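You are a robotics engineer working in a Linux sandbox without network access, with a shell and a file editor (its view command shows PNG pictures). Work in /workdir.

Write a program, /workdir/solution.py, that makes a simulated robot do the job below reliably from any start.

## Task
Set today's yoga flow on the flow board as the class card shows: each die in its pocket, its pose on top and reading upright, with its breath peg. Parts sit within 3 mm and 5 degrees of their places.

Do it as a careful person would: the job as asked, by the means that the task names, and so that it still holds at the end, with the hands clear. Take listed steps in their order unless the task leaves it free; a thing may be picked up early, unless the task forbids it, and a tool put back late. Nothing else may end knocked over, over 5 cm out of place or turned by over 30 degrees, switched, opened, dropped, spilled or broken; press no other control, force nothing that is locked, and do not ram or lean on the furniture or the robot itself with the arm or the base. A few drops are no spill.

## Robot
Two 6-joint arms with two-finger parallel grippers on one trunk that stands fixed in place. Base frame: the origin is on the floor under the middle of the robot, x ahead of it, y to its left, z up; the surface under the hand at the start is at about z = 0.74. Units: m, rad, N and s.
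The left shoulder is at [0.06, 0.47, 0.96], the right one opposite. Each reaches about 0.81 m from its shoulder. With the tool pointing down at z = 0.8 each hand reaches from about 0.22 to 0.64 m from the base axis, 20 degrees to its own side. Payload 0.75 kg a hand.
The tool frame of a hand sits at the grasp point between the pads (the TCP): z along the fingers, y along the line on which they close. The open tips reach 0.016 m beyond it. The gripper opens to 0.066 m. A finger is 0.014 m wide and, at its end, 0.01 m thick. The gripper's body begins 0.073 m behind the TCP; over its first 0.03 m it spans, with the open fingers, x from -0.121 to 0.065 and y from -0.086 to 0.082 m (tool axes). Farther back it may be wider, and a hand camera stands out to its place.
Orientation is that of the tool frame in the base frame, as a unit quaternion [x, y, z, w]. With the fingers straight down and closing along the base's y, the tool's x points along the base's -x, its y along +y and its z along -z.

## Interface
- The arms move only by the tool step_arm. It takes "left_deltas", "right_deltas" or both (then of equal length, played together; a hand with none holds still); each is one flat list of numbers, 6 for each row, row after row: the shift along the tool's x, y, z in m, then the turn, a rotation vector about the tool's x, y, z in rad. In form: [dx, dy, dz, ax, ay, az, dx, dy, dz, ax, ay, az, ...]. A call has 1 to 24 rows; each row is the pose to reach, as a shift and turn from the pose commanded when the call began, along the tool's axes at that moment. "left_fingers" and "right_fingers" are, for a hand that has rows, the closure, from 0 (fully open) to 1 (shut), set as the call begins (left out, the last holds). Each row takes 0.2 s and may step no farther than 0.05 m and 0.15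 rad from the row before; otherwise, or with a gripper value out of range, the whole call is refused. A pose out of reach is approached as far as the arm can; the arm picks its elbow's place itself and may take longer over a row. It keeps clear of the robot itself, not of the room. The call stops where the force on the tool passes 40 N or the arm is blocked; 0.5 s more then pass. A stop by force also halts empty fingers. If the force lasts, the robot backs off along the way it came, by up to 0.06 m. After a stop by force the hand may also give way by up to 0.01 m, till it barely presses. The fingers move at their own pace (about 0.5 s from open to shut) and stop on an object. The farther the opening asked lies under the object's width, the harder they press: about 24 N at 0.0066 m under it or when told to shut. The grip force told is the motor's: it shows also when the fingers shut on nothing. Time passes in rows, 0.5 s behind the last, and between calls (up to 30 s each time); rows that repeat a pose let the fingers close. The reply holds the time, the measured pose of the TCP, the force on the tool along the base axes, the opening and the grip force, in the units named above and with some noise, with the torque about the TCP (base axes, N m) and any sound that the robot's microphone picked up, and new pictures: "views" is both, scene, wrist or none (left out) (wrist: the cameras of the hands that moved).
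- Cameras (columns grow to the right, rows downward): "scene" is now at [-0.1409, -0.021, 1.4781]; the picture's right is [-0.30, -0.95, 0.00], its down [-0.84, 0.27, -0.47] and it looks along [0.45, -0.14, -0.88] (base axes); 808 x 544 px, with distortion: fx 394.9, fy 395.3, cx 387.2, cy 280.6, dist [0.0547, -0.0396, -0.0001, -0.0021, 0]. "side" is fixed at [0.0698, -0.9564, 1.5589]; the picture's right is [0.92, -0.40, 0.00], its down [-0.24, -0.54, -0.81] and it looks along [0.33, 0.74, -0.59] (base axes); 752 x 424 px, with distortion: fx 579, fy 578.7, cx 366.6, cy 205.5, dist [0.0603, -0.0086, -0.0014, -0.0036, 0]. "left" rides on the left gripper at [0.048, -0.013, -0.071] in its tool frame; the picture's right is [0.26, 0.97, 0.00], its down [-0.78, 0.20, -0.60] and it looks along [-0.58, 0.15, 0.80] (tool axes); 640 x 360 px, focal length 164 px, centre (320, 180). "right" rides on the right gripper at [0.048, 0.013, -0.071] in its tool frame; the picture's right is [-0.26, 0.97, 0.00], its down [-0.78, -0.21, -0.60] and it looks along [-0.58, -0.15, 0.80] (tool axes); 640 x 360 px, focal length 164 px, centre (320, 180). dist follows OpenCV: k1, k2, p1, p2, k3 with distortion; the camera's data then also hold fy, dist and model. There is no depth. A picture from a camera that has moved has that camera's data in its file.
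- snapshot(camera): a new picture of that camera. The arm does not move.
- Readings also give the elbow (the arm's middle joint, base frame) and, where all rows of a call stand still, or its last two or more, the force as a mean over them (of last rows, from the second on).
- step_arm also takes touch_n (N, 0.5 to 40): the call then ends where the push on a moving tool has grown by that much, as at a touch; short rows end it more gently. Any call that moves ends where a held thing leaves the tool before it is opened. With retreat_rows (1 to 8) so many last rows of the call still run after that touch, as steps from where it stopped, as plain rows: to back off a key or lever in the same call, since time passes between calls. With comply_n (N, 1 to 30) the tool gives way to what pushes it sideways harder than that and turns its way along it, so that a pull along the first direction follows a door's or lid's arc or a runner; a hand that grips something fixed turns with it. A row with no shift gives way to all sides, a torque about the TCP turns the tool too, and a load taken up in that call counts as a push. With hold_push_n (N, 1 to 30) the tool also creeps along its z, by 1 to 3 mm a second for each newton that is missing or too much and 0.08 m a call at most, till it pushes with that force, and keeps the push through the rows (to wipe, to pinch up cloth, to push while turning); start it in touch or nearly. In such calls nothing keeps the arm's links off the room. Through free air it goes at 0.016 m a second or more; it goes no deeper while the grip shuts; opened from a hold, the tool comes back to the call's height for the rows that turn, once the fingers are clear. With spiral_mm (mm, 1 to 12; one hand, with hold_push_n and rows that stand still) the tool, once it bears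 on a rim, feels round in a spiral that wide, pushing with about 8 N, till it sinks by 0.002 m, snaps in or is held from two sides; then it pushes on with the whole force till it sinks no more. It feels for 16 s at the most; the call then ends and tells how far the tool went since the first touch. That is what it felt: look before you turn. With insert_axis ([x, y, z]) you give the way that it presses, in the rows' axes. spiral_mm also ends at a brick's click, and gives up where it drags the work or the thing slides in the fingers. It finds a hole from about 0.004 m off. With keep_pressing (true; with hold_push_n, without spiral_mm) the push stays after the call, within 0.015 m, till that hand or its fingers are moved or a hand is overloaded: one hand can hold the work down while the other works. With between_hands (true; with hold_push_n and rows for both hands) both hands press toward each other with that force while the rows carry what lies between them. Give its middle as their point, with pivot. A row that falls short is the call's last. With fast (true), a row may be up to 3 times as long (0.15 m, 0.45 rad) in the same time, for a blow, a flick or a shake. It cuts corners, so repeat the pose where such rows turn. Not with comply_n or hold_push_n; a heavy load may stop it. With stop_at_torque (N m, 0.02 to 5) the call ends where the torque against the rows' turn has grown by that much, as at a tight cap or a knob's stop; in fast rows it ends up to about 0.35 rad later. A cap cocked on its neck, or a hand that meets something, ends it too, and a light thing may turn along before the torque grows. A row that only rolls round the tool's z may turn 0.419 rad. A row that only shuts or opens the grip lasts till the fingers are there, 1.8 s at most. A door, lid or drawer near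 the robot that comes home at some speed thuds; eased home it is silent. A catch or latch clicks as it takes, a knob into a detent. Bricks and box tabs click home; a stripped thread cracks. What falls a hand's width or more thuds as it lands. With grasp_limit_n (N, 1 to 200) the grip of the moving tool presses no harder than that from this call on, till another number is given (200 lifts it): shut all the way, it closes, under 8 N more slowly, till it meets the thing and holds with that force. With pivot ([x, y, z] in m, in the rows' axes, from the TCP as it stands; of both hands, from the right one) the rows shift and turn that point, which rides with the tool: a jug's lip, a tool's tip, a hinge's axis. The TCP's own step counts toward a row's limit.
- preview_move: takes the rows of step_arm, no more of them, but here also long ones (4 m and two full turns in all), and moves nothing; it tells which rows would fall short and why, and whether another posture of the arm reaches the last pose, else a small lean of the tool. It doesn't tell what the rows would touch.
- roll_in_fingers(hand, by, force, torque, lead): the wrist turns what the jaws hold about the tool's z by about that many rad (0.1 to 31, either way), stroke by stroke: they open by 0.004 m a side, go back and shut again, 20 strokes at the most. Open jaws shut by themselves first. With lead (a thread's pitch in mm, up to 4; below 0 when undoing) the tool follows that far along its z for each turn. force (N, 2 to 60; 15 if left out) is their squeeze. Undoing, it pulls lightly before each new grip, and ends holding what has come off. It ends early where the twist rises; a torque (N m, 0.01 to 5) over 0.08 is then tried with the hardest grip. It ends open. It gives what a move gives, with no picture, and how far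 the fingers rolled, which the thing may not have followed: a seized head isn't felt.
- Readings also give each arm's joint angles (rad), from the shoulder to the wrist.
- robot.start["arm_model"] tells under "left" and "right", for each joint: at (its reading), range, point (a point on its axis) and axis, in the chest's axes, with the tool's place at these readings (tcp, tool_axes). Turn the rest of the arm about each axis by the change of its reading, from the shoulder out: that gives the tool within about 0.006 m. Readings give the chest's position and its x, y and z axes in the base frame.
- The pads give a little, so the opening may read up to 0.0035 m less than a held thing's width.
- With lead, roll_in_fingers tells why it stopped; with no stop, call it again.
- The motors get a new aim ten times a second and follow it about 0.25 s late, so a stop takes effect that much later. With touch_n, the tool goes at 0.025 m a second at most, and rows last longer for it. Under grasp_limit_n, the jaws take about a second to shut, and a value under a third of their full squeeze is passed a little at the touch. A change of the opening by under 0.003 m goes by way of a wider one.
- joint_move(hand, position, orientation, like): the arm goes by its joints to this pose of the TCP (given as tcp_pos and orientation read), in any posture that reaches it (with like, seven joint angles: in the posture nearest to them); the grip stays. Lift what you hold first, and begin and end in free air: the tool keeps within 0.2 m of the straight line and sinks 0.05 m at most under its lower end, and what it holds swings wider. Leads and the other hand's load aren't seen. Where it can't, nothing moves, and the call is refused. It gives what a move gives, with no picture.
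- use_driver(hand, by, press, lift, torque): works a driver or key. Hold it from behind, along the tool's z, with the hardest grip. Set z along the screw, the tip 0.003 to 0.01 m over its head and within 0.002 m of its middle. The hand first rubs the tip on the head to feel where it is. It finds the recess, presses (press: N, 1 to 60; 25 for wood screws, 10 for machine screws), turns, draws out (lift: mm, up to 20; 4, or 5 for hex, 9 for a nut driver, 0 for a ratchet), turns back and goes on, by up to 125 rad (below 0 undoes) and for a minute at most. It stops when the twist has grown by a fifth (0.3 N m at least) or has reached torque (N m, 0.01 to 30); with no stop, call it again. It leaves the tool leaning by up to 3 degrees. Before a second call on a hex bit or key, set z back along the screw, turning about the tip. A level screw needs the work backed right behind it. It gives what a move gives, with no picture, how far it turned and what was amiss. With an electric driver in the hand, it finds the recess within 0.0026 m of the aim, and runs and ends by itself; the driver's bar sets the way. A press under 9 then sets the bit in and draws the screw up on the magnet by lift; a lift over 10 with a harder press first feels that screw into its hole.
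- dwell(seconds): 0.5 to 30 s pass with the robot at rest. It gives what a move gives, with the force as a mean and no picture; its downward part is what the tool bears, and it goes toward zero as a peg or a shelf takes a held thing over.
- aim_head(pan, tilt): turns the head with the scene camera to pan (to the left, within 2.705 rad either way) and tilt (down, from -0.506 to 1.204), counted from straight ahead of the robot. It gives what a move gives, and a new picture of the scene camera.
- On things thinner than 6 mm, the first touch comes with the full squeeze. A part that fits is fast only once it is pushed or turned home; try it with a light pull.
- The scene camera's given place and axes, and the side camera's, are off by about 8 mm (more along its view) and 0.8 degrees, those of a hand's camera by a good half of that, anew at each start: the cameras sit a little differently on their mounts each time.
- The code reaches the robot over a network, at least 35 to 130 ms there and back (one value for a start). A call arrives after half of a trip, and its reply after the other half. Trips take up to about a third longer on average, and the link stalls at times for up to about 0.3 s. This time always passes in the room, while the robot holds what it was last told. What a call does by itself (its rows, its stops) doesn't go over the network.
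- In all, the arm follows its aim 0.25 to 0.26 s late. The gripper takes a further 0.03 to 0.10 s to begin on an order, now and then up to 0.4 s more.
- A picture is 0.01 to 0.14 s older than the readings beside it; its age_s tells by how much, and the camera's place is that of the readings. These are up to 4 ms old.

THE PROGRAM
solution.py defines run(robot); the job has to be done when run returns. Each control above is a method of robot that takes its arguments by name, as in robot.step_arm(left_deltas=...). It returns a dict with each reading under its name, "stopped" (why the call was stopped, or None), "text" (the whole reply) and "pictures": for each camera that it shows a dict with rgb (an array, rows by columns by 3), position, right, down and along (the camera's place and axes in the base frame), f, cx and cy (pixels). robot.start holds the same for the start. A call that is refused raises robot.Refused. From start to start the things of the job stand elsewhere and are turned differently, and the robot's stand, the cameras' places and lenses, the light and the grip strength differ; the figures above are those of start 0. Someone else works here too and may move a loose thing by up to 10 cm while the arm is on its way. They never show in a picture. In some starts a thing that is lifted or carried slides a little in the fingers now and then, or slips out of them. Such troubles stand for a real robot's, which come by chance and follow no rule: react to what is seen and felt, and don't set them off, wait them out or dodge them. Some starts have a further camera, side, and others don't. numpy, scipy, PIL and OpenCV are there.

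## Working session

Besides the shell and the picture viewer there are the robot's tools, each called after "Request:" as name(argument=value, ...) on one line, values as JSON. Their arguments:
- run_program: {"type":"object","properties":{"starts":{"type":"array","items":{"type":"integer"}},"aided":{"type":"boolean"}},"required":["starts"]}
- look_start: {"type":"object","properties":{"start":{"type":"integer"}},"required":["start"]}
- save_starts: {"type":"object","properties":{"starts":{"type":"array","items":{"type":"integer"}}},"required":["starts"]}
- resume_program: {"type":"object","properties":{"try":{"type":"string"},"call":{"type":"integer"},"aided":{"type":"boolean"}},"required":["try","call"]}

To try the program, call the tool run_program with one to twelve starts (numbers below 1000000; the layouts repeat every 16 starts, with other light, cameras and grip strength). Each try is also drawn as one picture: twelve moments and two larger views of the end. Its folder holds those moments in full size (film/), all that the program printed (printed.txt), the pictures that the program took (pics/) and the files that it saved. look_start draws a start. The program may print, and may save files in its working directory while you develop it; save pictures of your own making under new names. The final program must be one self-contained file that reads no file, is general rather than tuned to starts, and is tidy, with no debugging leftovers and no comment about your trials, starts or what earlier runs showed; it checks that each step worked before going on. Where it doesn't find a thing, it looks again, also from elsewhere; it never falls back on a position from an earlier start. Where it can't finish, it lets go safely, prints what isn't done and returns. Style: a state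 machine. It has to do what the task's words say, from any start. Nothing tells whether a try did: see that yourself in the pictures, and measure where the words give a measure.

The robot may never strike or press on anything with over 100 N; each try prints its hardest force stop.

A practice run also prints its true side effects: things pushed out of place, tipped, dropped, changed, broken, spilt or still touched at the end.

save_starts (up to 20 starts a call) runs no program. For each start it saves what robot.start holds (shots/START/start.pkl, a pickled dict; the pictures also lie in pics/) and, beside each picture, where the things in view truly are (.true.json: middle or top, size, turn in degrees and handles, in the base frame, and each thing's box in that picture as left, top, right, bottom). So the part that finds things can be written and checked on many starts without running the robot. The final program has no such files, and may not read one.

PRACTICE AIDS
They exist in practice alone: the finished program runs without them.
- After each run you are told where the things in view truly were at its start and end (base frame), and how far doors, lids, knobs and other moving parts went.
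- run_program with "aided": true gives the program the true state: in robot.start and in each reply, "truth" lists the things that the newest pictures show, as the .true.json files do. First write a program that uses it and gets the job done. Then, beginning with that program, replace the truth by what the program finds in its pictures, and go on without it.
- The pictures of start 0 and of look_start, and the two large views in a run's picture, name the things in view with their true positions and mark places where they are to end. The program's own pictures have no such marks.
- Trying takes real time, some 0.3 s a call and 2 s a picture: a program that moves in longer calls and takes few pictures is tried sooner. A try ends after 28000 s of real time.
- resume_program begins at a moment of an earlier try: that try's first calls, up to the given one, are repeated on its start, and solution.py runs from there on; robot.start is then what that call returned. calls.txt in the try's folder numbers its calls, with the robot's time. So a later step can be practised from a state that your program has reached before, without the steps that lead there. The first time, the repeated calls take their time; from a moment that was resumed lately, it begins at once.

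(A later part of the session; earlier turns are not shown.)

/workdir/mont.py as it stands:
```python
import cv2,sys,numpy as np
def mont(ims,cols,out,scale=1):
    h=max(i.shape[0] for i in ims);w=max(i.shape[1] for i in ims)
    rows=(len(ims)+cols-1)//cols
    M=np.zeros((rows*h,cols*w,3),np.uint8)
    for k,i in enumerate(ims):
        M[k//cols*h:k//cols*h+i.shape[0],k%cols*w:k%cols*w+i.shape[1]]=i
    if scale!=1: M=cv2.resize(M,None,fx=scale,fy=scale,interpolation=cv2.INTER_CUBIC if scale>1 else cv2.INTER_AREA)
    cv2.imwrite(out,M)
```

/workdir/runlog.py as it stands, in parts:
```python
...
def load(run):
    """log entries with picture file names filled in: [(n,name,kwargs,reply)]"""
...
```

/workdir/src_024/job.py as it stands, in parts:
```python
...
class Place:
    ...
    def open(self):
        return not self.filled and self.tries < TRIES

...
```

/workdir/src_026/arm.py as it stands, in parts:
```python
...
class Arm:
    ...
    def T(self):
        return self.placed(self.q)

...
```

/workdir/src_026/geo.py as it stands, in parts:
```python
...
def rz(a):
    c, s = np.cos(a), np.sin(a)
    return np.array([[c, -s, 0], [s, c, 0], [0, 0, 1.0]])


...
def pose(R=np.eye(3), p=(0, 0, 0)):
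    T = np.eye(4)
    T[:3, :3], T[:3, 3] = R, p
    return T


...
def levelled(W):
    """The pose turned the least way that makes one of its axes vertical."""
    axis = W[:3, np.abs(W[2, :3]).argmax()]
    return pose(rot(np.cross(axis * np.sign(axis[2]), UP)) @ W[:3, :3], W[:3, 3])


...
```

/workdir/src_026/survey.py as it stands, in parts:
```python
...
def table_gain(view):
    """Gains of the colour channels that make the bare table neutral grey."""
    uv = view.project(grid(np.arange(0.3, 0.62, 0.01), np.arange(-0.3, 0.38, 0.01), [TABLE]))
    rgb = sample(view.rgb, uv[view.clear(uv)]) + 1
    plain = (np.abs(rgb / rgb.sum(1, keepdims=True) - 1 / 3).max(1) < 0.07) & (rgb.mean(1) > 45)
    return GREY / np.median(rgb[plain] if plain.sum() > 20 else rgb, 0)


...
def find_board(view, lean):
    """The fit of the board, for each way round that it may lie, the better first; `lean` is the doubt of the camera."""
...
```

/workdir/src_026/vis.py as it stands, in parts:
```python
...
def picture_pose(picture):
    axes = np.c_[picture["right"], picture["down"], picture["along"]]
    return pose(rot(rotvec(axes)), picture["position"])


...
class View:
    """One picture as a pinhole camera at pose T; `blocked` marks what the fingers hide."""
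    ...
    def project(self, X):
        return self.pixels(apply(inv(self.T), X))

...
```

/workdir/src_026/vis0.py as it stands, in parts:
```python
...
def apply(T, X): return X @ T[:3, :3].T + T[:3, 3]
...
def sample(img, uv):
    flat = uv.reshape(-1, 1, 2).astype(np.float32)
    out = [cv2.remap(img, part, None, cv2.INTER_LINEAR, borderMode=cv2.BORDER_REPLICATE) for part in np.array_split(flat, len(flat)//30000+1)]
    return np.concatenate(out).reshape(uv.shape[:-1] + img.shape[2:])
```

Request:
run_program(starts=[1011,1012,1013,1014,1015,1016,1017,1019,1020,1021,1022,1023])

```text
start 1011: the program ran to its end; ended at 825 s after 400 calls; force stops 0; side effects: none; picture: runs/026_start1011/film.png
truly, at the start (base frame, m): flow board middle [0.581, 0.088, 0.753], turned -92.0 degrees; green pose die middle [0.376, 0.001, 0.76], turned -119.0 degrees; purple pose die middle [0.426, 0.274, 0.76], turned -83.0 degrees; red pose die middle [0.468, 0.138, 0.76], turned 179.0 degrees; yellow pose die middle [0.39, 0.349, 0.76], turned -14.0 degrees; teal pose die middle [0.331, 0.195, 0.76], turned 8.0 degrees; black pose die middle [0.388, 0.08, 0.76], turned 29.0 degrees; blue breath peg middle [0.374, -0.182, 0.755], turned -31.0 degrees; orange breath peg middle [0.296, 0.245, 0.755], turned -164.0 degrees; orange breath peg middle [0.319, -0.001, 0.755], turned -118.0 degrees; blue breath peg middle [0.364, 0.138, 0.755], turned -114.0 degrees; blue breath peg middle [0.317, 0.14, 0.755], turned -165.0 degrees; orange breath peg middle [0.543, -0.183, 0.755], turned -160.0 degrees; peg holder middle [0.395, -0.1, 0.75], turned -90.0 degrees; white petal middle [0.43, 0.539, 0.784], turned -90.0 degrees
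truly, at the end (base frame, m): flow board middle [0.581, 0.088, 0.753], turned -92.0 degrees; green pose die middle [0.603, 0.258, 0.774], turned -91.0 degrees; purple pose die middle [0.601, 0.19, 0.774], turned -92.0 degrees; red pose die middle [0.599, 0.122, 0.774], turned -92.0 degrees; yellow pose die middle [0.596, 0.053, 0.774], turned -92.0 degrees; teal pose die middle [0.593, -0.015, 0.774], turned -92.0 degrees; black pose die middle [0.591, -0.082, 0.774], turned -93.0 degrees; blue breath peg middle [0.538, -0.012, 0.77], turned -145.0 degrees; orange breath peg middle [0.542, 0.123, 0.77], turned 112.0 degrees; orange breath peg middle [0.545, 0.191, 0.77], turned -98.0 degrees; blue breath peg middle [0.54, 0.056, 0.77], turned 113.0 degrees; blue breath peg middle [0.547, 0.26, 0.77], turned -175.0 degrees; orange breath peg middle [0.535, -0.08, 0.77], turned 154.0 degrees; white petal middle [0.43, 0.539, 0.784], turned -90.0 degrees; white petal middle [0.43, 0.595, 0.784], turned -90.0 degrees; white petal middle [0.43, 0.651, 0.784], turned -90.0 degrees
APPROACH: the blue peg is not where it was
The flow is set.

start 1012: the program ran to its end; ended at 996 s after 447 calls; force stops 0; side effects: none; picture: runs/026_start1012/film.png
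truly, at the start (base frame, m): flow board middle [0.614, 0.211, 0.753], turned 93.0 degrees; green pose die middle [0.378, 0.05, 0.76], turned -58.0 degrees; purple pose die middle [0.361, 0.361, 0.76], turned -171.0 degrees; red pose die middle [0.434, 0.194, 0.76], turned 169.0 degrees; yellow pose die middle [0.45, 0.281, 0.76], turned 47.0 degrees; teal pose die middle [0.465, 0.358, 0.76], turned 9.0 degrees; black pose die middle [0.489, 0.037, 0.76], turned 0.0 degrees; blue breath peg middle [0.499, -0.087, 0.755], turned -171.0 degrees; orange breath peg middle [0.332, -0.121, 0.755], turned -180.0 degrees; orange breath peg middle [0.311, 0.004, 0.755], turned 76.0 degrees; blue breath peg middle [0.496, -0.131, 0.755], turned -50.0 degrees; blue breath peg middle [0.562, -0.077, 0.755], turned -72.0 degrees; orange breath peg middle [0.494, 0.205, 0.755], turned -7.0 degrees; peg holder middle [0.395, -0.05, 0.75], turned -90.0 degrees; white petal middle [0.43, 0.589, 0.784], turned -90.0 degrees; white petal middle [0.515, 0.617, 0.784], turned -90.0 degrees
truly, at the end (base frame, m): flow board middle [0.614, 0.211, 0.753], turned 93.0 degrees; green pose die middle [0.607, 0.041, 0.774], turned 93.0 degrees; purple pose die middle [0.603, 0.108, 0.774], turned 93.0 degrees; red pose die middle [0.6, 0.176, 0.774], turned 93.0 degrees; yellow pose die middle [0.596, 0.244, 0.774], turned 92.0 degrees; teal pose die middle [0.593, 0.311, 0.774], turned 93.0 degrees; black pose die middle [0.59, 0.38, 0.774], turned 92.0 degrees; blue breath peg middle [0.652, 0.247, 0.77], turned 176.0 degrees; orange breath peg middle [0.656, 0.179, 0.77], turned -150.0 degrees; orange breath peg middle [0.659, 0.111, 0.77], turned 156.0 degrees; blue breath peg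 middle [0.662, 0.043, 0.77], turned 27.0 degrees; blue breath peg middle [0.649, 0.314, 0.77], turned 27.0 degrees; orange breath peg middle [0.646, 0.382, 0.77], turned -3.0 degrees; white petal middle [0.43, 0.589, 0.784], turned -90.0 degrees; white petal middle [0.43, 0.645, 0.784], turned -90.0 degrees; white petal middle [0.43, 0.701, 0.784], turned -90.0 degrees
APPROACH: the orange peg is not where it was
GRASP: the red die does not sit in the fingers as it should
The flow is set.

start 1013: the program ran to its end; ended at 786 s after 390 calls; force stops 0; side effects: none; picture: runs/026_start1013/film.png
truly, at the start (base frame, m): flow board middle [0.538, -0.067, 0.753], turned 98.0 degrees; green pose die middle [0.326, -0.091, 0.76], turned -85.0 degrees; purple pose die middle [0.472, 0.225, 0.76], turned -72.0 degrees; red pose die middle [0.377, 0.091, 0.76], turned 166.0 degrees; yellow pose die middle [0.397, 0.183, 0.76], turned 67.0 degrees; teal pose die middle [0.284, 0.156, 0.76], turned 14.0 degrees; black pose die middle [0.37, -0.028, 0.76], turned 0.0 degrees; blue breath peg middle [0.295, 0.087, 0.755], turned 11.0 degrees; orange breath peg middle [0.34, -0.295, 0.755], turned 1.0 degrees; orange breath peg middle [0.41, -0.107, 0.755], turned -45.0 degrees; blue breath peg middle [0.264, -0.088, 0.755], turned 17.0 degrees; blue breath peg middle [0.302, -0.279, 0.755], turned 41.0 degrees; orange breath peg middle [0.301, -0.042, 0.755], turned -174.0 degrees; peg holder middle [0.345, -0.2, 0.75], turned -90.0 degrees; white petal middle [0.38, 0.439, 0.784], turned -90.0 degrees; white petal middle [0.465, 0.467, 0.784], turned -90.0 degrees
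truly, at the end (base frame, m): flow board middle [0.537, -0.068, 0.753], turned 98.0 degrees; green pose die middle [0.545, -0.238, 0.774], turned 98.0 degrees; purple pose die middle [0.536, -0.171, 0.774], turned 98.0 degrees; red pose die middle [0.526, -0.104, 0.774], turned 98.0 degrees; yellow pose die middle [0.516, -0.036, 0.774], turned 98.0 degrees; teal pose die middle [0.507, 0.031, 0.774], turned 98.0 degrees; black pose die middle [0.499, 0.098, 0.774], turned 98.0 degrees; blue breath peg middle [0.563, 0.039, 0.77], turned -115.0 degrees; orange breath peg middle [0.591, -0.163, 0.77], turned 62.0 degrees; orange breath peg middle [0.581, -0.096, 0.77], turned -129.0 degrees; blue breath peg middle [0.572, -0.028, 0.77], turned -110.0 degrees; blue breath peg middle [0.6, -0.23, 0.77], turned -70.0 degrees; orange breath peg middle [0.554, 0.107, 0.77], turned -120.0 degrees; white petal middle [0.38, 0.551, 0.784], turned -90.0 degrees; white petal middle [0.38, 0.607, 0.784], turned -90.0 degrees; white petal middle [0.38, 0.495, 0.784], turned -90.0 degrees
APPROACH: the red die is not where it was
The flow is set.

start 1014: the program ran to its end; ended at 775 s after 379 calls; force stops 0; side effects: none; picture: runs/026_start1014/film.png
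truly, at the start (base frame, m): flow board middle [0.529, 0.206, 0.753], turned -86.0 degrees; green pose die middle [0.34, 0.009, 0.76], turned -89.0 degrees; purple pose die middle [0.365, 0.369, 0.76], turned 170.0 degrees; red pose die middle [0.402, 0.112, 0.76], turned -167.0 degrees; yellow pose die middle [0.279, 0.304, 0.76], turned -161.0 degrees; teal pose die middle [0.287, 0.184, 0.76], turned -7.0 degrees; black pose die middle [0.4, 0.049, 0.76], turned 7.0 degrees; blue breath peg middle [0.342, 0.06, 0.755], turned 151.0 degrees; orange breath peg middle [0.302, 0.125, 0.755], turned 41.0 degrees; orange breath peg middle [0.394, -0.159, 0.749], turned -35.0 degrees; blue breath peg middle [0.372, 0.168, 0.755], turned -177.0 degrees; blue breath peg middle [0.289, 0.032, 0.755], turned -168.0 degrees; orange breath peg middle [0.445, -0.045, 0.755], turned -116.0 degrees; peg holder middle [0.459, -0.134, 0.75], turned -124.0 degrees; white petal middle [0.38, 0.539, 0.784], turned -90.0 degrees; white petal middle [0.465, 0.567, 0.784], turned -90.0 degrees
truly, at the end (base frame, m): flow board middle [0.53, 0.206, 0.753], turned -86.0 degrees; green pose die middle [0.534, 0.377, 0.774], turned -87.0 degrees; purple pose die middle [0.539, 0.309, 0.774], turned -86.0 degrees; red pose die middle [0.543, 0.241, 0.774], turned -86.0 degrees; yellow pose die middle [0.548, 0.173, 0.774], turned -86.0 degrees; teal pose die middle [0.552, 0.105, 0.774], turned -86.0 degrees; black pose die middle [0.556, 0.037, 0.774], turned -86.0 degrees; blue breath peg middle [0.492, 0.17, 0.77], turned -80.0 degrees; orange breath peg middle [0.483, 0.306, 0.77], turned 68.0 degrees; orange breath peg middle [0.5, 0.034, 0.77], turned 152.0 degrees; blue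 breath peg middle [0.496, 0.102, 0.77], turned -33.0 degrees; blue breath peg middle [0.479, 0.373, 0.77], turned -40.0 degrees; orange breath peg middle [0.488, 0.237, 0.77], turned -26.0 degrees; white petal middle [0.38, 0.539, 0.784], turned -90.0 degrees; white petal middle [0.38, 0.595, 0.784], turned -90.0 degrees; white petal middle [0.38, 0.651, 0.784], turned -90.0 degrees
GRASP: the fingers missed the orange peg
The flow is set.

start 1015: the program ran to its end; ended at 772 s after 380 calls; force stops 0; side effects: none; picture: runs/026_start1015/film.png
truly, at the start (base frame, m): flow board middle [0.549, 0.079, 0.753], turned -95.0 degrees; green pose die middle [0.314, 0.003, 0.76], turned -101.0 degrees; purple pose die middle [0.394, 0.263, 0.76], turned 94.0 degrees; red pose die middle [0.361, 0.128, 0.76], turned 176.0 degrees; yellow pose die middle [0.303, 0.376, 0.76], turned 49.0 degrees; teal pose die middle [0.303, 0.22, 0.76], turned -25.0 degrees; black pose die middle [0.422, 0.098, 0.76], turned 21.0 degrees; blue breath peg middle [0.438, -0.125, 0.755], turned -7.0 degrees; orange breath peg middle [0.383, -0.158, 0.749], turned -180.0 degrees; orange breath peg middle [0.415, 0.045, 0.755], turned 175.0 degrees; blue breath peg middle [0.269, -0.175, 0.755], turned 58.0 degrees; blue breath peg middle [0.308, -0.169, 0.755], turned -165.0 degrees; orange breath peg middle [0.255, -0.127, 0.755], turned -131.0 degrees; peg holder middle [0.345, -0.1, 0.75], turned -90.0 degrees; white petal middle [0.379, 0.539, 0.784], turned -90.0 degrees
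truly, at the end (base frame, m): flow board middle [0.548, 0.08, 0.753], turned -95.0 degrees; green pose die middle [0.58, 0.247, 0.774], turned -95.0 degrees; purple pose die middle [0.574, 0.18, 0.774], turned -95.0 degrees; red pose die middle [0.568, 0.112, 0.774], turned -95.0 degrees; yellow pose die middle [0.561, 0.044, 0.774], turned -95.0 degrees; teal pose die middle [0.555, -0.024, 0.774], turned -96.0 degrees; black pose die middle [0.549, -0.091, 0.774], turned -95.0 degrees; blue breath peg middle [0.499, -0.019, 0.77], turned 40.0 degrees; orange breath peg middle [0.493, -0.086, 0.77], turned -160.0 degrees; orange breath peg middle [0.518, 0.185, 0.77], turned -127.0 degrees; blue breath peg middle [0.524, 0.253, 0.77], turned -178.0 degrees; blue breath peg middle [0.506, 0.05, 0.77], turned 79.0 degrees; orange breath peg middle [0.512, 0.117, 0.77], turned -32.0 degrees; white petal middle [0.379, 0.539, 0.784], turned -90.0 degrees; white petal middle [0.379, 0.595, 0.784], turned -90.0 degrees; white petal middle [0.379, 0.651, 0.784], turned -90.0 degrees
The flow is set.

start 1016: the program ran to its end; ended at 751 s after 380 calls; force stops 0; side effects: none; picture: runs/026_start1016/film.png
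truly, at the start (base frame, m): flow board middle [0.567, 0.135, 0.753], turned -95.0 degrees; green pose die middle [0.316, -0.001, 0.76], turned -101.0 degrees; purple pose die middle [0.421, 0.354, 0.76], turned -40.0 degrees; red pose die middle [0.389, 0.105, 0.76], turned 178.0 degrees; yellow pose die middle [0.393, 0.253, 0.76], turned 57.0 degrees; teal pose die middle [0.321, 0.199, 0.76], turned -41.0 degrees; black pose die middle [0.397, 0.037, 0.76], turned 36.0 degrees; blue breath peg middle [0.363, -0.197, 0.755], turned 150.0 degrees; orange breath peg middle [0.314, -0.175, 0.755], turned -3.0 degrees; orange breath peg middle [0.265, 0.021, 0.755], turned -164.0 degrees; blue breath peg middle [0.296, 0.097, 0.755], turned 151.0 degrees; blue breath peg middle [0.337, 0.069, 0.755], turned 38.0 degrees; orange breath peg middle [0.455, -0.099, 0.755], turned -30.0 degrees; peg holder middle [0.345, -0.1, 0.75], turned -90.0 degrees; white petal middle [0.38, 0.539, 0.784], turned -90.0 degrees
truly, at the end (base frame, m): flow board middle [0.567, 0.135, 0.753], turned -95.0 degrees; green pose die middle [0.599, 0.303, 0.774], turned -95.0 degrees; purple pose die middle [0.592, 0.236, 0.774], turned -95.0 degrees; red pose die middle [0.586, 0.168, 0.774], turned -95.0 degrees; yellow pose die middle [0.58, 0.1, 0.774], turned -94.0 degrees; teal pose die middle [0.574, 0.032, 0.774], turned -95.0 degrees; black pose die middle [0.568, -0.035, 0.774], turned -96.0 degrees; blue breath peg middle [0.518, 0.037, 0.77], turned 48.0 degrees; orange breath peg middle [0.531, 0.173, 0.77], turned 113.0 degrees; orange breath peg middle [0.537, 0.24, 0.77], turned 14.0 degrees; blue breath peg middle [0.525, 0.105, 0.77], turned 106.0 degrees; blue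 breath peg middle [0.543, 0.308, 0.77], turned 45.0 degrees; orange breath peg middle [0.512, -0.03, 0.77], turned -87.0 degrees; white petal middle [0.38, 0.539, 0.784], turned -90.0 degrees; white petal middle [0.38, 0.595, 0.784], turned -90.0 degrees; white petal middle [0.38, 0.651, 0.784], turned -90.0 degrees
The flow is set.

start 1017: the program ran to its end; ended at 748 s after 377 calls; force stops 0; side effects: none; picture: runs/026_start1017/film.png
truly, at the start (base frame, m): flow board middle [0.575, 0.17, 0.753], turned -96.0 degrees; green pose die middle [0.34, 0.07, 0.76], turned -84.0 degrees; purple pose die middle [0.322, 0.429, 0.76], turned -71.0 degrees; red pose die middle [0.42, 0.17, 0.76], turned -157.0 degrees; yellow pose die middle [0.328, 0.166, 0.76], turned -47.0 degrees; teal pose die middle [0.338, 0.298, 0.76], turned 22.0 degrees; black pose die middle [0.417, 0.064, 0.76], turned -20.0 degrees; blue breath peg middle [0.298, -0.092, 0.755], turned 98.0 degrees; orange breath peg middle [0.354, 0.02, 0.755], turned 134.0 degrees; orange breath peg middle [0.482, -0.128, 0.755], turned -139.0 degrees; blue breath peg middle [0.384, -0.148, 0.755], turned -159.0 degrees; blue breath peg middle [0.367, -0.125, 0.749], turned 0.0 degrees; orange breath peg middle [0.297, 0.017, 0.755], turned -29.0 degrees; peg holder middle [0.395, -0.05, 0.75], turned -90.0 degrees
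truly, at the end (base frame, m): flow board middle [0.574, 0.17, 0.753], turned -96.0 degrees; green pose die middle [0.608, 0.338, 0.774], turned -96.0 degrees; purple pose die middle [0.6, 0.27, 0.774], turned -96.0 degrees; red pose die middle [0.593, 0.203, 0.774], turned -96.0 degrees; yellow pose die middle [0.587, 0.135, 0.774], turned -95.0 degrees; teal pose die middle [0.58, 0.066, 0.774], turned -95.0 degrees; black pose die middle [0.573, -0.001, 0.774], turned -96.0 degrees; blue breath peg middle [0.552, 0.343, 0.77], turned -140.0 degrees; orange breath peg middle [0.545, 0.276, 0.77], turned 23.0 degrees; orange breath peg middle [0.518, 0.005, 0.77], turned -173.0 degrees; blue breath peg middle [0.524, 0.072, 0.77], turned 119.0 degrees; blue breath peg middle [0.531, 0.14, 0.77], turned -167.0 degrees; orange breath peg middle [0.538, 0.208, 0.77], turned 88.0 degrees; white petal middle [0.429, 0.589, 0.784], turned -90.0 degrees; white petal middle [0.429, 0.645, 0.784], turned -90.0 degrees; white petal middle [0.429, 0.701, 0.784], turned -90.0 degrees
The flow is set.

start 1019: the program ran to its end; ended at 749 s after 376 calls; force stops 0; side effects: none; picture: runs/026_start1019/film.png
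truly, at the start (base frame, m): flow board middle [0.582, 0.132, 0.753], turned -95.0 degrees; green pose die middle [0.381, 0.095, 0.76], turned -73.0 degrees; purple pose die middle [0.457, 0.321, 0.76], turned 178.0 degrees; red pose die middle [0.398, 0.175, 0.76], turned -170.0 degrees; yellow pose die middle [0.355, 0.356, 0.76], turned 144.0 degrees; teal pose die middle [0.403, 0.25, 0.76], turned -36.0 degrees; black pose die middle [0.463, 0.076, 0.76], turned 3.0 degrees; blue breath peg middle [0.399, 0.023, 0.755], turned 82.0 degrees; orange breath peg middle [0.338, 0.297, 0.755], turned -100.0 degrees; orange breath peg middle [0.343, 0.021, 0.755], turned 116.0 degrees; blue breath peg middle [0.543, -0.125, 0.755], turned -10.0 degrees; blue breath peg middle [0.451, 0.025, 0.755], turned 171.0 degrees; orange breath peg middle [0.322, 0.123, 0.755], turned -157.0 degrees; peg holder middle [0.395, -0.05, 0.75], turned -90.0 degrees; white petal middle [0.43, 0.589, 0.784], turned -90.0 degrees; white petal middle [0.515, 0.617, 0.784], turned -90.0 degrees
truly, at the end (base frame, m): flow board middle [0.58, 0.131, 0.753], turned -95.0 degrees; green pose die middle [0.611, 0.299, 0.774], turned -95.0 degrees; purple pose die middle [0.605, 0.231, 0.774], turned -95.0 degrees; red pose die middle [0.599, 0.163, 0.774], turned -95.0 degrees; yellow pose die middle [0.592, 0.095, 0.774], turned -95.0 degrees; teal pose die middle [0.587, 0.028, 0.774], turned -95.0 degrees; black pose die middle [0.58, -0.04, 0.774], turned -96.0 degrees; blue breath peg middle [0.556, 0.304, 0.77], turned 126.0 degrees; orange breath peg middle [0.55, 0.236, 0.77], turned -158.0 degrees; orange breath peg middle [0.524, -0.034, 0.77], turned 58.0 degrees; blue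 breath peg middle [0.531, 0.033, 0.77], turned 28.0 degrees; blue breath peg middle [0.537, 0.101, 0.77], turned -137.0 degrees; orange breath peg middle [0.543, 0.168, 0.77], turned 177.0 degrees; white petal middle [0.43, 0.589, 0.784], turned -90.0 degrees; white petal middle [0.43, 0.645, 0.784], turned -90.0 degrees; white petal middle [0.43, 0.701, 0.784], turned -90.0 degrees
APPROACH: the purple die is not where it was
The flow is set.

start 1020: the program ran to its end; ended at 864 s after 428 calls; force stops 0; side effects: none; picture: runs/026_start1020/film.png
truly, at the start (base frame, m): flow board middle [0.597, 0.189, 0.753], turned -88.0 degrees; green pose die middle [0.329, 0.068, 0.76], turned -57.0 degrees; purple pose die middle [0.401, 0.426, 0.76], turned -158.0 degrees; red pose die middle [0.468, 0.137, 0.76], turned 178.0 degrees; yellow pose die middle [0.48, 0.326, 0.76], turned -23.0 degrees; teal pose die middle [0.396, 0.226, 0.76], turned -28.0 degrees; black pose die middle [0.406, 0.105, 0.76], turned 0.0 degrees; blue breath peg middle [0.506, -0.104, 0.755], turned 69.0 degrees; orange breath peg middle [0.45, -0.135, 0.755], turned 0.0 degrees; orange breath peg middle [0.402, -0.135, 0.755], turned -115.0 degrees; blue breath peg middle [0.493, 0.0, 0.755], turned 162.0 degrees; blue breath peg middle [0.467, 0.073, 0.755], turned -107.0 degrees; orange breath peg middle [0.329, 0.236, 0.755], turned -153.0 degrees; peg holder middle [0.395, -0.05, 0.75], turned -90.0 degrees; white petal middle [0.43, 0.589, 0.784], turned -90.0 degrees
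truly, at the end (base frame, m): flow board middle [0.597, 0.189, 0.753], turned -88.0 degrees; green pose die middle [0.606, 0.359, 0.774], turned -87.0 degrees; purple pose die middle [0.608, 0.292, 0.774], turned -87.0 degrees; red pose die middle [0.611, 0.224, 0.774], turned -88.0 degrees; yellow pose die middle [0.614, 0.156, 0.774], turned -87.0 degrees; teal pose die middle [0.617, 0.088, 0.774], turned -88.0 degrees; black pose die middle [0.62, 0.02, 0.774], turned -87.0 degrees; blue breath peg middle [0.558, 0.153, 0.77], turned 118.0 degrees; orange breath peg middle [0.564, 0.017, 0.77], turned 99.0 degrees; orange breath peg middle [0.556, 0.221, 0.77], turned -21.0 degrees; blue breath peg middle [0.561, 0.085, 0.77], turned 172.0 degrees; blue breath peg middle [0.55, 0.357, 0.77], turned -65.0 degrees; orange breath peg middle [0.553, 0.289, 0.77], turned 175.0 degrees; white petal middle [0.43, 0.589, 0.784], turned -90.0 degrees; white petal middle [0.43, 0.645, 0.784], turned -90.0 degrees; white petal middle [0.43, 0.701, 0.784], turned -90.0 degrees
APPROACH: the purple die is not where it was
INSERT: the orange peg does not go into hole 3
The flow is set.

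start 1021: the program ran to its end; ended at 682 s after 349 calls; force stops 0; side effects: none; picture: runs/026_start1021/film.png
truly, at the start (base frame, m): flow board middle [0.587, 0.199, 0.753], turned -80.0 degrees; green pose die middle [0.333, 0.191, 0.76], turned -88.0 degrees; purple pose die middle [0.369, 0.364, 0.76], turned -45.0 degrees; red pose die middle [0.423, 0.205, 0.76], turned -145.0 degrees; yellow pose die middle [0.428, 0.284, 0.76], turned -62.0 degrees; teal pose die middle [0.322, 0.266, 0.76], turned -9.0 degrees; black pose die middle [0.44, 0.108, 0.76], turned -6.0 degrees; blue breath peg middle [0.44, 0.033, 0.755], turned 92.0 degrees; orange breath peg middle [0.516, -0.052, 0.755], turned 178.0 degrees; orange breath peg middle [0.307, 0.104, 0.755], turned 94.0 degrees; blue breath peg middle [0.371, 0.047, 0.755], turned -30.0 degrees; blue breath peg middle [0.638, -0.059, 0.755], turned 105.0 degrees; orange breath peg middle [0.385, -0.128, 0.755], turned -130.0 degrees; peg holder middle [0.395, -0.05, 0.75], turned -90.0 degrees; white petal middle [0.429, 0.589, 0.784], turned -90.0 degrees; white petal middle [0.429, 0.645, 0.784], turned -90.0 degrees
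truly, at the end (base frame, m): flow board middle [0.587, 0.199, 0.753], turned -80.0 degrees; green pose die middle [0.572, 0.369, 0.774], turned -80.0 degrees; purple pose die middle [0.584, 0.302, 0.774], turned -80.0 degrees; red pose die middle [0.596, 0.235, 0.774], turned -80.0 degrees; yellow pose die middle [0.609, 0.168, 0.774], turned -79.0 degrees; teal pose die middle [0.621, 0.102, 0.774], turned -79.0 degrees; black pose die middle [0.633, 0.035, 0.774], turned -80.0 degrees; blue breath peg middle [0.553, 0.158, 0.77], turned 175.0 degrees; orange breath peg middle [0.578, 0.025, 0.77], turned -164.0 degrees; orange breath peg middle [0.53, 0.292, 0.77], turned -176.0 degrees; blue breath peg middle [0.517, 0.359, 0.77], turned 35.0 degrees; blue breath peg middle [0.566, 0.091, 0.77], turned 60.0 degrees; orange breath peg middle [0.541, 0.226, 0.77], turned -50.0 degrees; white petal middle [0.429, 0.589, 0.784], turned -90.0 degrees; white petal middle [0.429, 0.645, 0.784], turned -90.0 degrees; white petal middle [0.429, 0.701, 0.784], turned -90.0 degrees
CARRY: the blue peg is not in the fingers
The flow is set.

start 1022: the program ran to its end; ended at 723 s after 363 calls; force stops 0; side effects: none; picture: runs/026_start1022/film.png
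truly, at the start (base frame, m): flow board middle [0.515, 0.01, 0.753], turned -90.0 degrees; green pose die middle [0.321, -0.076, 0.76], turned -109.0 degrees; purple pose die middle [0.285, 0.013, 0.76], turned -97.0 degrees; red pose die middle [0.348, 0.04, 0.76], turned -161.0 degrees; yellow pose die middle [0.367, 0.174, 0.76], turned -87.0 degrees; teal pose die middle [0.296, 0.149, 0.76], turned -1.0 degrees; black pose die middle [0.397, -0.084, 0.76], turned -26.0 degrees; blue breath peg middle [0.504, -0.263, 0.755], turned 134.0 degrees; orange breath peg middle [0.315, -0.15, 0.755], turned 47.0 degrees; orange breath peg middle [0.414, 0.059, 0.755], turned -97.0 degrees; blue breath peg middle [0.331, -0.278, 0.755], turned -111.0 degrees; blue breath peg middle [0.263, -0.09, 0.755], turned 54.0 degrees; orange breath peg middle [0.625, 0.092, 0.755], turned 174.0 degrees; peg holder middle [0.345, -0.2, 0.75], turned -90.0 degrees; white petal middle [0.38, 0.439, 0.784], turned -90.0 degrees; white petal middle [0.465, 0.467, 0.784], turned -90.0 degrees
truly, at the end (base frame, m): flow board middle [0.515, 0.01, 0.753], turned -90.0 degrees; green pose die middle [0.531, 0.18, 0.774], turned -90.0 degrees; purple pose die middle [0.531, 0.112, 0.774], turned -90.0 degrees; red pose die middle [0.531, 0.044, 0.774], turned -90.0 degrees; yellow pose die middle [0.531, -0.024, 0.774], turned -90.0 degrees; teal pose die middle [0.531, -0.092, 0.774], turned -90.0 degrees; black pose die middle [0.531, -0.16, 0.774], turned -90.0 degrees; blue breath peg middle [0.475, -0.092, 0.77], turned -170.0 degrees; orange breath peg middle [0.475, -0.16, 0.77], turned 125.0 degrees; orange breath peg middle [0.475, 0.112, 0.77], turned -142.0 degrees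; blue breath peg middle [0.475, -0.024, 0.77], turned 113.0 degrees; blue breath peg middle [0.475, 0.18, 0.77], turned -178.0 degrees; orange breath peg middle [0.475, 0.044, 0.77], turned -133.0 degrees; white petal middle [0.38, 0.551, 0.784], turned -90.0 degrees; white petal middle [0.38, 0.495, 0.784], turned -90.0 degrees; white petal middle [0.38, 0.607, 0.784], turned -90.0 degrees
APPROACH: the red die is not where it was
The flow is set.

start 1023: the program ran to its end; ended at 760 s after 369 calls; force stops 0; side effects: none; picture: runs/026_start1023/film.png
truly, at the start (base frame, m): flow board middle [0.59, 0.123, 0.753], turned -92.0 degrees; green pose die middle [0.348, 0.11, 0.76], turned -69.0 degrees; purple pose die middle [0.514, 0.383, 0.76], turned -172.0 degrees; red pose die middle [0.458, 0.218, 0.76], turned -164.0 degrees; yellow pose die middle [0.466, 0.321, 0.76], turned -164.0 degrees; teal pose die middle [0.34, 0.291, 0.76], turned -33.0 degrees; black pose die middle [0.445, 0.078, 0.76], turned 7.0 degrees; blue breath peg middle [0.305, 0.046, 0.755], turned -121.0 degrees; orange breath peg middle [0.407, -0.15, 0.755], turned -37.0 degrees; orange breath peg middle [0.403, 0.163, 0.755], turned 157.0 degrees; blue breath peg middle [0.316, -0.084, 0.755], turned -68.0 degrees; blue breath peg middle [0.344, -0.138, 0.755], turned -135.0 degrees; orange breath peg middle [0.468, -0.127, 0.755], turned 94.0 degrees; peg holder middle [0.395, -0.05, 0.75], turned -90.0 degrees; white petal middle [0.43, 0.589, 0.784], turned -90.0 degrees; white petal middle [0.515, 0.617, 0.784], turned -90.0 degrees
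truly, at the end (base frame, m): flow board middle [0.59, 0.124, 0.753], turned -92.0 degrees; green pose die middle [0.613, 0.293, 0.774], turned -92.0 degrees; purple pose die middle [0.609, 0.225, 0.774], turned -92.0 degrees; red pose die middle [0.608, 0.157, 0.774], turned -92.0 degrees; yellow pose die middle [0.604, 0.089, 0.774], turned -92.0 degrees; teal pose die middle [0.602, 0.021, 0.774], turned -92.0 degrees; black pose die middle [0.6, -0.047, 0.774], turned -92.0 degrees; blue breath peg middle [0.557, 0.295, 0.77], turned -80.0 degrees; orange breath peg middle [0.551, 0.159, 0.77], turned 60.0 degrees; orange breath peg middle [0.554, 0.227, 0.77], turned -63.0 degrees; blue breath peg middle [0.546, 0.023, 0.77], turned -92.0 degrees; blue breath peg middle [0.549, 0.091, 0.77], turned -110.0 degrees; orange breath peg middle [0.544, -0.045, 0.77], turned 57.0 degrees; white petal middle [0.43, 0.589, 0.784], turned -90.0 degrees; white petal middle [0.43, 0.645, 0.784], turned -90.0 degrees; white petal middle [0.43, 0.701, 0.784], turned -90.0 degrees
The flow is set.
```

```bash
cd /workdir && cat > judge.py <<'E'
import numpy as np
# start: board(x,y,yaw); six dice (x,y,yaw) in card order; pegs blue, orange (x,y). All dice were at z .774, all pegs at z .770
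D={
1011:((581,88,-92),[(603,258,-91),(601,190,-92),(599,122,-92),(596,53,-92),(593,-15,-92),(591,-82,-93)],[(538,-12),(540,56),(547,260)],[(542,123),(545,191),(535,-80)]),
1012:((614,211,93),[(607,41,93),(603,108,93),(600,176,93),(596,244,92),(593,311,93),(590,380,92)],[(652,247),(662,43),(649,314)],[(656,179),(659,111),(646,382)]),
1013:((537,-68,98),[(545,-238,98),(536,-171,98),(526,-104,98),(516,-36,98),(507,31,98),(499,98,98)],[(563,39),(572,-28),(600,-230)],[(591,-163),(581,-96),(554,107)]),
1014:((530,206,-86),[(534,377,-87),(539,309,-86),(543,241,-86),(548,173,-86),(552,105,-86),(556,37,-86)],[(492,170),(496,102),(479,373)],[(483,306),(500,34),(488,237)]),
1015:((548,80,-95),[(580,247,-95),(574,180,-95),(568,112,-95),(561,44,-95),(555,-24,-96),(549,-91,-95)],[(499,-19),(524,253),(506,50)],[(493,-86),(518,185),(512,117)]),
1016:((567,135,-95),[(599,303,-95),(592,236,-95),(586,168,-95),(580,100,-94),(574,32,-95),(568,-35,-96)],[(518,37),(525,105),(543,308)],[(531,173),(537,240),(512,-30)]),
1017:((574,170,-96),[(608,338,-96),(600,270,-96),(593,203,-96),(587,135,-95),(580,66,-95),(573,-1,-96)],[(552,343),(524,72),(531,140)],[(545,276),(518,5),(538,208)]),
1019:((580,131,-95),[(611,299,-95),(605,231,-95),(599,163,-95),(592,95,-95),(587,28,-95),(580,-40,-96)],[(556,304),(531,33),(537,101)],[(550,236),(524,-34),(543,168)]),
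1020:((597,189,-88),[(606,359,-87),(608,292,-87),(611,224,-88),(614,156,-87),(617,88,-88),(620,20,-87)],[(558,153),(561,85),(550,357)],[(564,17),(556,221),(553,289)]),
1021:((587,199,-80),[(572,369,-80),(584,302,-80),(596,235,-80),(609,168,-79),(621,102,-79),(633,35,-80)],[(553,158),(517,359),(566,91)],[(578,25),(530,292),(541,226)]),
1022:((515,10,-90),[(531,180,-90),(531,112,-90),(531,44,-90),(531,-24,-90),(531,-92,-90),(531,-160,-90)],[(475,-92),(475,-24),(475,180)],[(475,-160),(475,112),(475,44)]),
1023:((590,124,-92),[(613,293,-92),(609,225,-92),(608,157,-92),(604,89,-92),(602,21,-92),(600,-47,-92)],[(557,295),(546,23),(549,91)],[(551,159),(554,227),(544,-45)])}
for s,(b,dice,blue,orange) in D.items():
    a=np.radians(b[2]); R=np.array([[np.cos(a),-np.sin(a)],[np.sin(a),np.cos(a)]]); at=lambda k,v:np.array(b[:2])+R@[(k-2.5)*68,v]
    e=[np.linalg.norm(at(k,16)-d[:2]) for k,d in enumerate(dice)]; t=[abs(d[2]-b[2]) for d in dice]
    p=[min(np.linalg.norm(at(k,-40)-q) for q in (blue if c=='b' else orange)) for k,c in enumerate('boobbo')]
    print(s,'dice %.1f mm %d deg; pegs %.1f mm'%(max(e),max(t),max(p)))
E
python3 judge.py; cat > ends.py <<'E'
from dev import *
out=[]
for run in sorted(glob.glob('runs/'+sys.argv[1])):
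    f=sorted(glob.glob(run+'/pics/*scene.png'),key=lambda f:int(os.path.basename(f).split('_')[0]))[-1]
    im=cv2.imread(f); d=json.load(open(f[:-4]+'.json')); d=dict(d); 
    v=View(dict(d,rgb=im[...,::-1]),None); v.T=picture_pose(d); g=table_gain(v); v=View(dict(d,rgb=im[...,::-1]),v.T,g)
    B=levelled(v.T@find_board(v,.012)[0].T) if False else None
    import judge; b=judge.D[int(run.split('start')[1])][0]
    B=pose(rz(np.radians(b[2])),(b[0]/1e3,b[1]/1e3,.794))
    U,V=np.meshgrid(np.linspace(-.24,.24,640),np.linspace(.06,-.085,160))
    top=sample(cv2.undistort(im,np.array([[d['f'],0,d['cx']],[0,d.get('fy',d['f']),d['cy']],[0,0,1]]),np.array(d.get('dist') or [0]*5,float)),v.project(apply(B,np.stack([U,V,0*U],-1))))
    top=np.ascontiguousarray(top); cv2.putText(top,run[-4:],(2,16),0,.55,(0,255,255),2); out.append(top)
cv2.imwrite('v/a.png',np.vstack([np.hstack(out[i:i+2]) for i in range(0,len(out),2)]))
E
python3 ends.py '026_*' | tail -0; ls runs/026_start1011/pics | tail -3
```

```text
1011 dice 1.0 mm 1 deg; pegs 0.8 mm
1012 dice 1.1 mm 1 deg; pegs 1.3 mm
1013 dice 1.5 mm 0 deg; pegs 1.5 mm
1014 dice 1.9 mm 1 deg; pegs 2.0 mm
1015 dice 1.6 mm 1 deg; pegs 1.0 mm
1016 dice 1.2 mm 1 deg; pegs 1.1 mm
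1017 dice 1.2 mm 1 deg; pegs 1.6 mm
1019 dice 1.2 mm 1 deg; pegs 1.6 mm
1020 dice 1.5 mm 1 deg; pegs 1.3 mm
1021 dice 1.3 mm 1 deg; pegs 1.2 mm
1022 dice 0.0 mm 0 deg; pegs 0.0 mm
1023 dice 1.1 mm 0 deg; pegs 1.1 mm
434_left.png
438_scene.json
438_scene.pngException ignored on flushing sys.stdout:
BrokenPipeError: [Errno 32] Broken pipe
```

View /workdir/v/a.png

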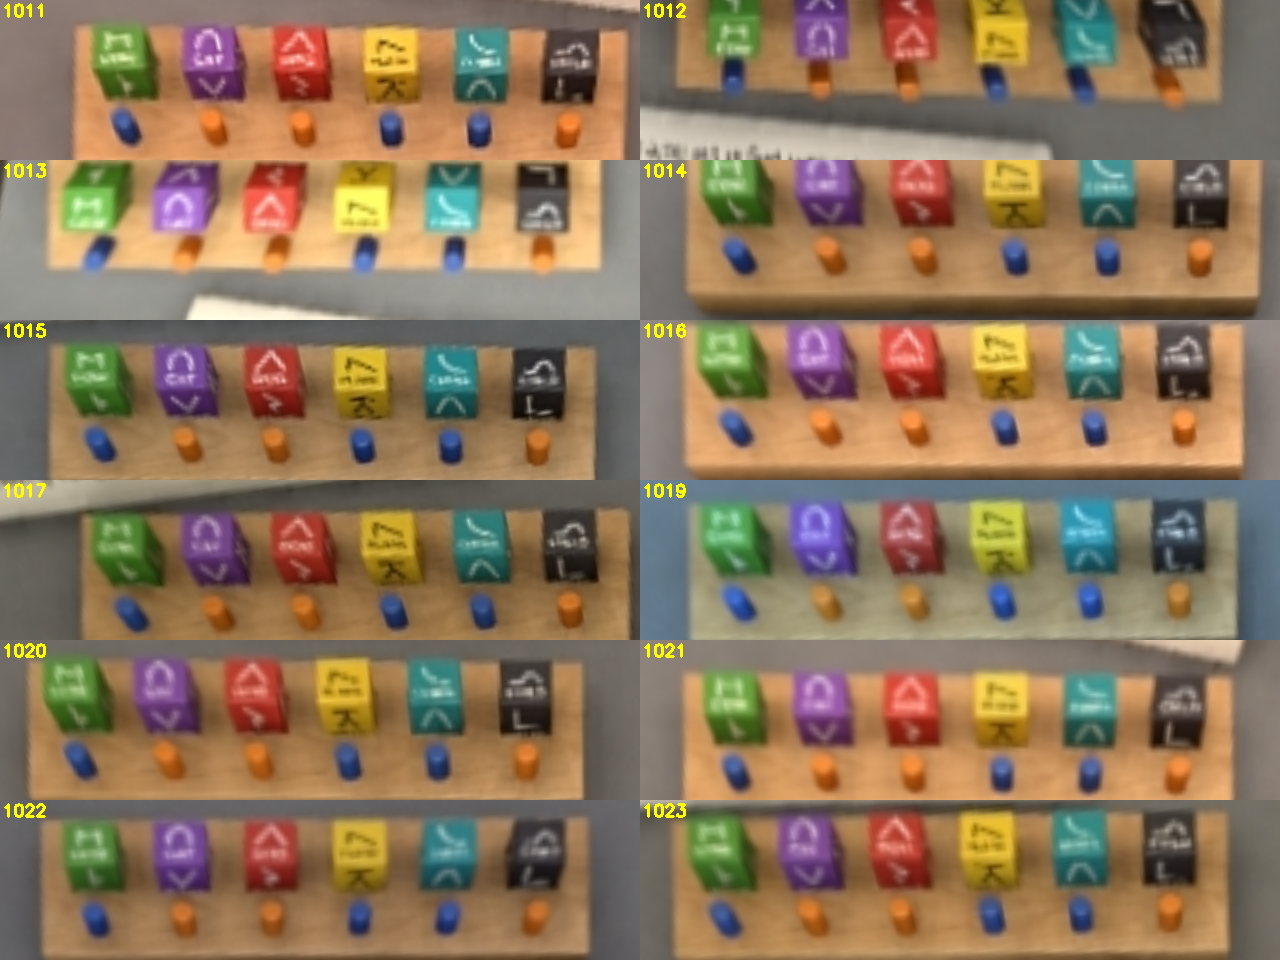

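```bash
cd /workdir && md5sum solution.py && wc -l solution.py && python3 -m py_compile solution.py && echo compiled && grep -nE "open\(|truth|imwrite|pickle|np\.load|np\.save|TODO|DEBUG|debug" solution.py | head -20; grep -n "^import\|^from\|^def run" solution.py; ls -t | head -30
```

```text
bf68a5f97a5baa14a98b439720febdaf  solution.py
2158 solution.py
compiled
8:import base64
9:import contextlib
10:import enum
11:import functools
12:import itertools
13:import zlib
15:import cv2
16:import numpy as np
17:from scipy.optimize import linear_sum_assignment
18:from scipy.spatial.transform import Rotation
2157:def run(robot):
__pycache__
ends.py
judge.py
runs
src_026
solution.py
dev.py
t65.py
t87.py
src_024
t86.py
t85.py
t84.py
t83.py
t82.py
t81.py
t80.py
src_023
exp
src_020
t79.py
t78.py
t77.py
v
t76.py
t75.py
t74.py
src_017
t73.py
```

```bash
cd /workdir && sed -n 1,7p solution.py && grep -n -B4 -A3 "base64\.\|zlib\." solution.py | cut -c1-160 | head -50; grep -n -iE "^\s*#.*(trial|start [0-9]|run [0-9]|earlier run|seen in)" solution.py | head; ls runs | tail -4
```

```text
"""Sets the yoga flow of the class card on the flow board.

The head's camera reads the card and takes stock of the table; views of the board then teach each arm its offsets.
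Each die and peg is gripped, if need be set down and gripped anew until it is held the right way round, lowered into its
place under the hand's camera, and checked there. Units are m and rad. A pose is a 4 x 4 matrix: W is that of a part and G
that of the tool in the base frame, H that of a part in the tool, and P that of a part on the board.
"""
77-HOPS, TRIES, MAX_SETBACKS = 7, 8, 40
78-
79-# The printed poses as a font: twelve upright faces of 48 by 48 cells, each cell 0 (bare) to 3 (ink).
80-POSES = "COW CAT DOG PLANK COBRA CHILD TREE STAFF STAR BOAT WHEEL CHAIR".split()
81:FONT = np.frombuffer(zlib.decompress(base64.b64decode("""
82-eNrtXYu24yAIzJD//+dtIyAaVOi293X0nG1721ExiToO6B7HTr83Aetv7I9EWH3T/Hie7c/3b/pf7c+4vjjH+OevjwxQW84A/nyYfKWCXuOfOZ5J/5riFVYy
83-rvAEUzAhgH8Y/sxCpRm0wOO6jiXJDVjh+yp/M55m95fS+Pvzf047AJyvJj0MkS76DcNEbCwpj9hRH7byh98IXH0KVy8nkj5Zrg+ccYkU9Xy7PpZ/V4+44bVE
84-QXB2KrnhFI9ievmRM0jCaCQ0eGCJb8pnY0DeGHrBuAHXFeGmY4LnK1i7OxfiPqFmTNA7d6DeMi/D7dNOO8nDlEBTN9Gv4DI/hnKYCTiSAcwhaDq1d3OwmoWA
026_start1020
026_start1021
026_start1022
026_start1023
```

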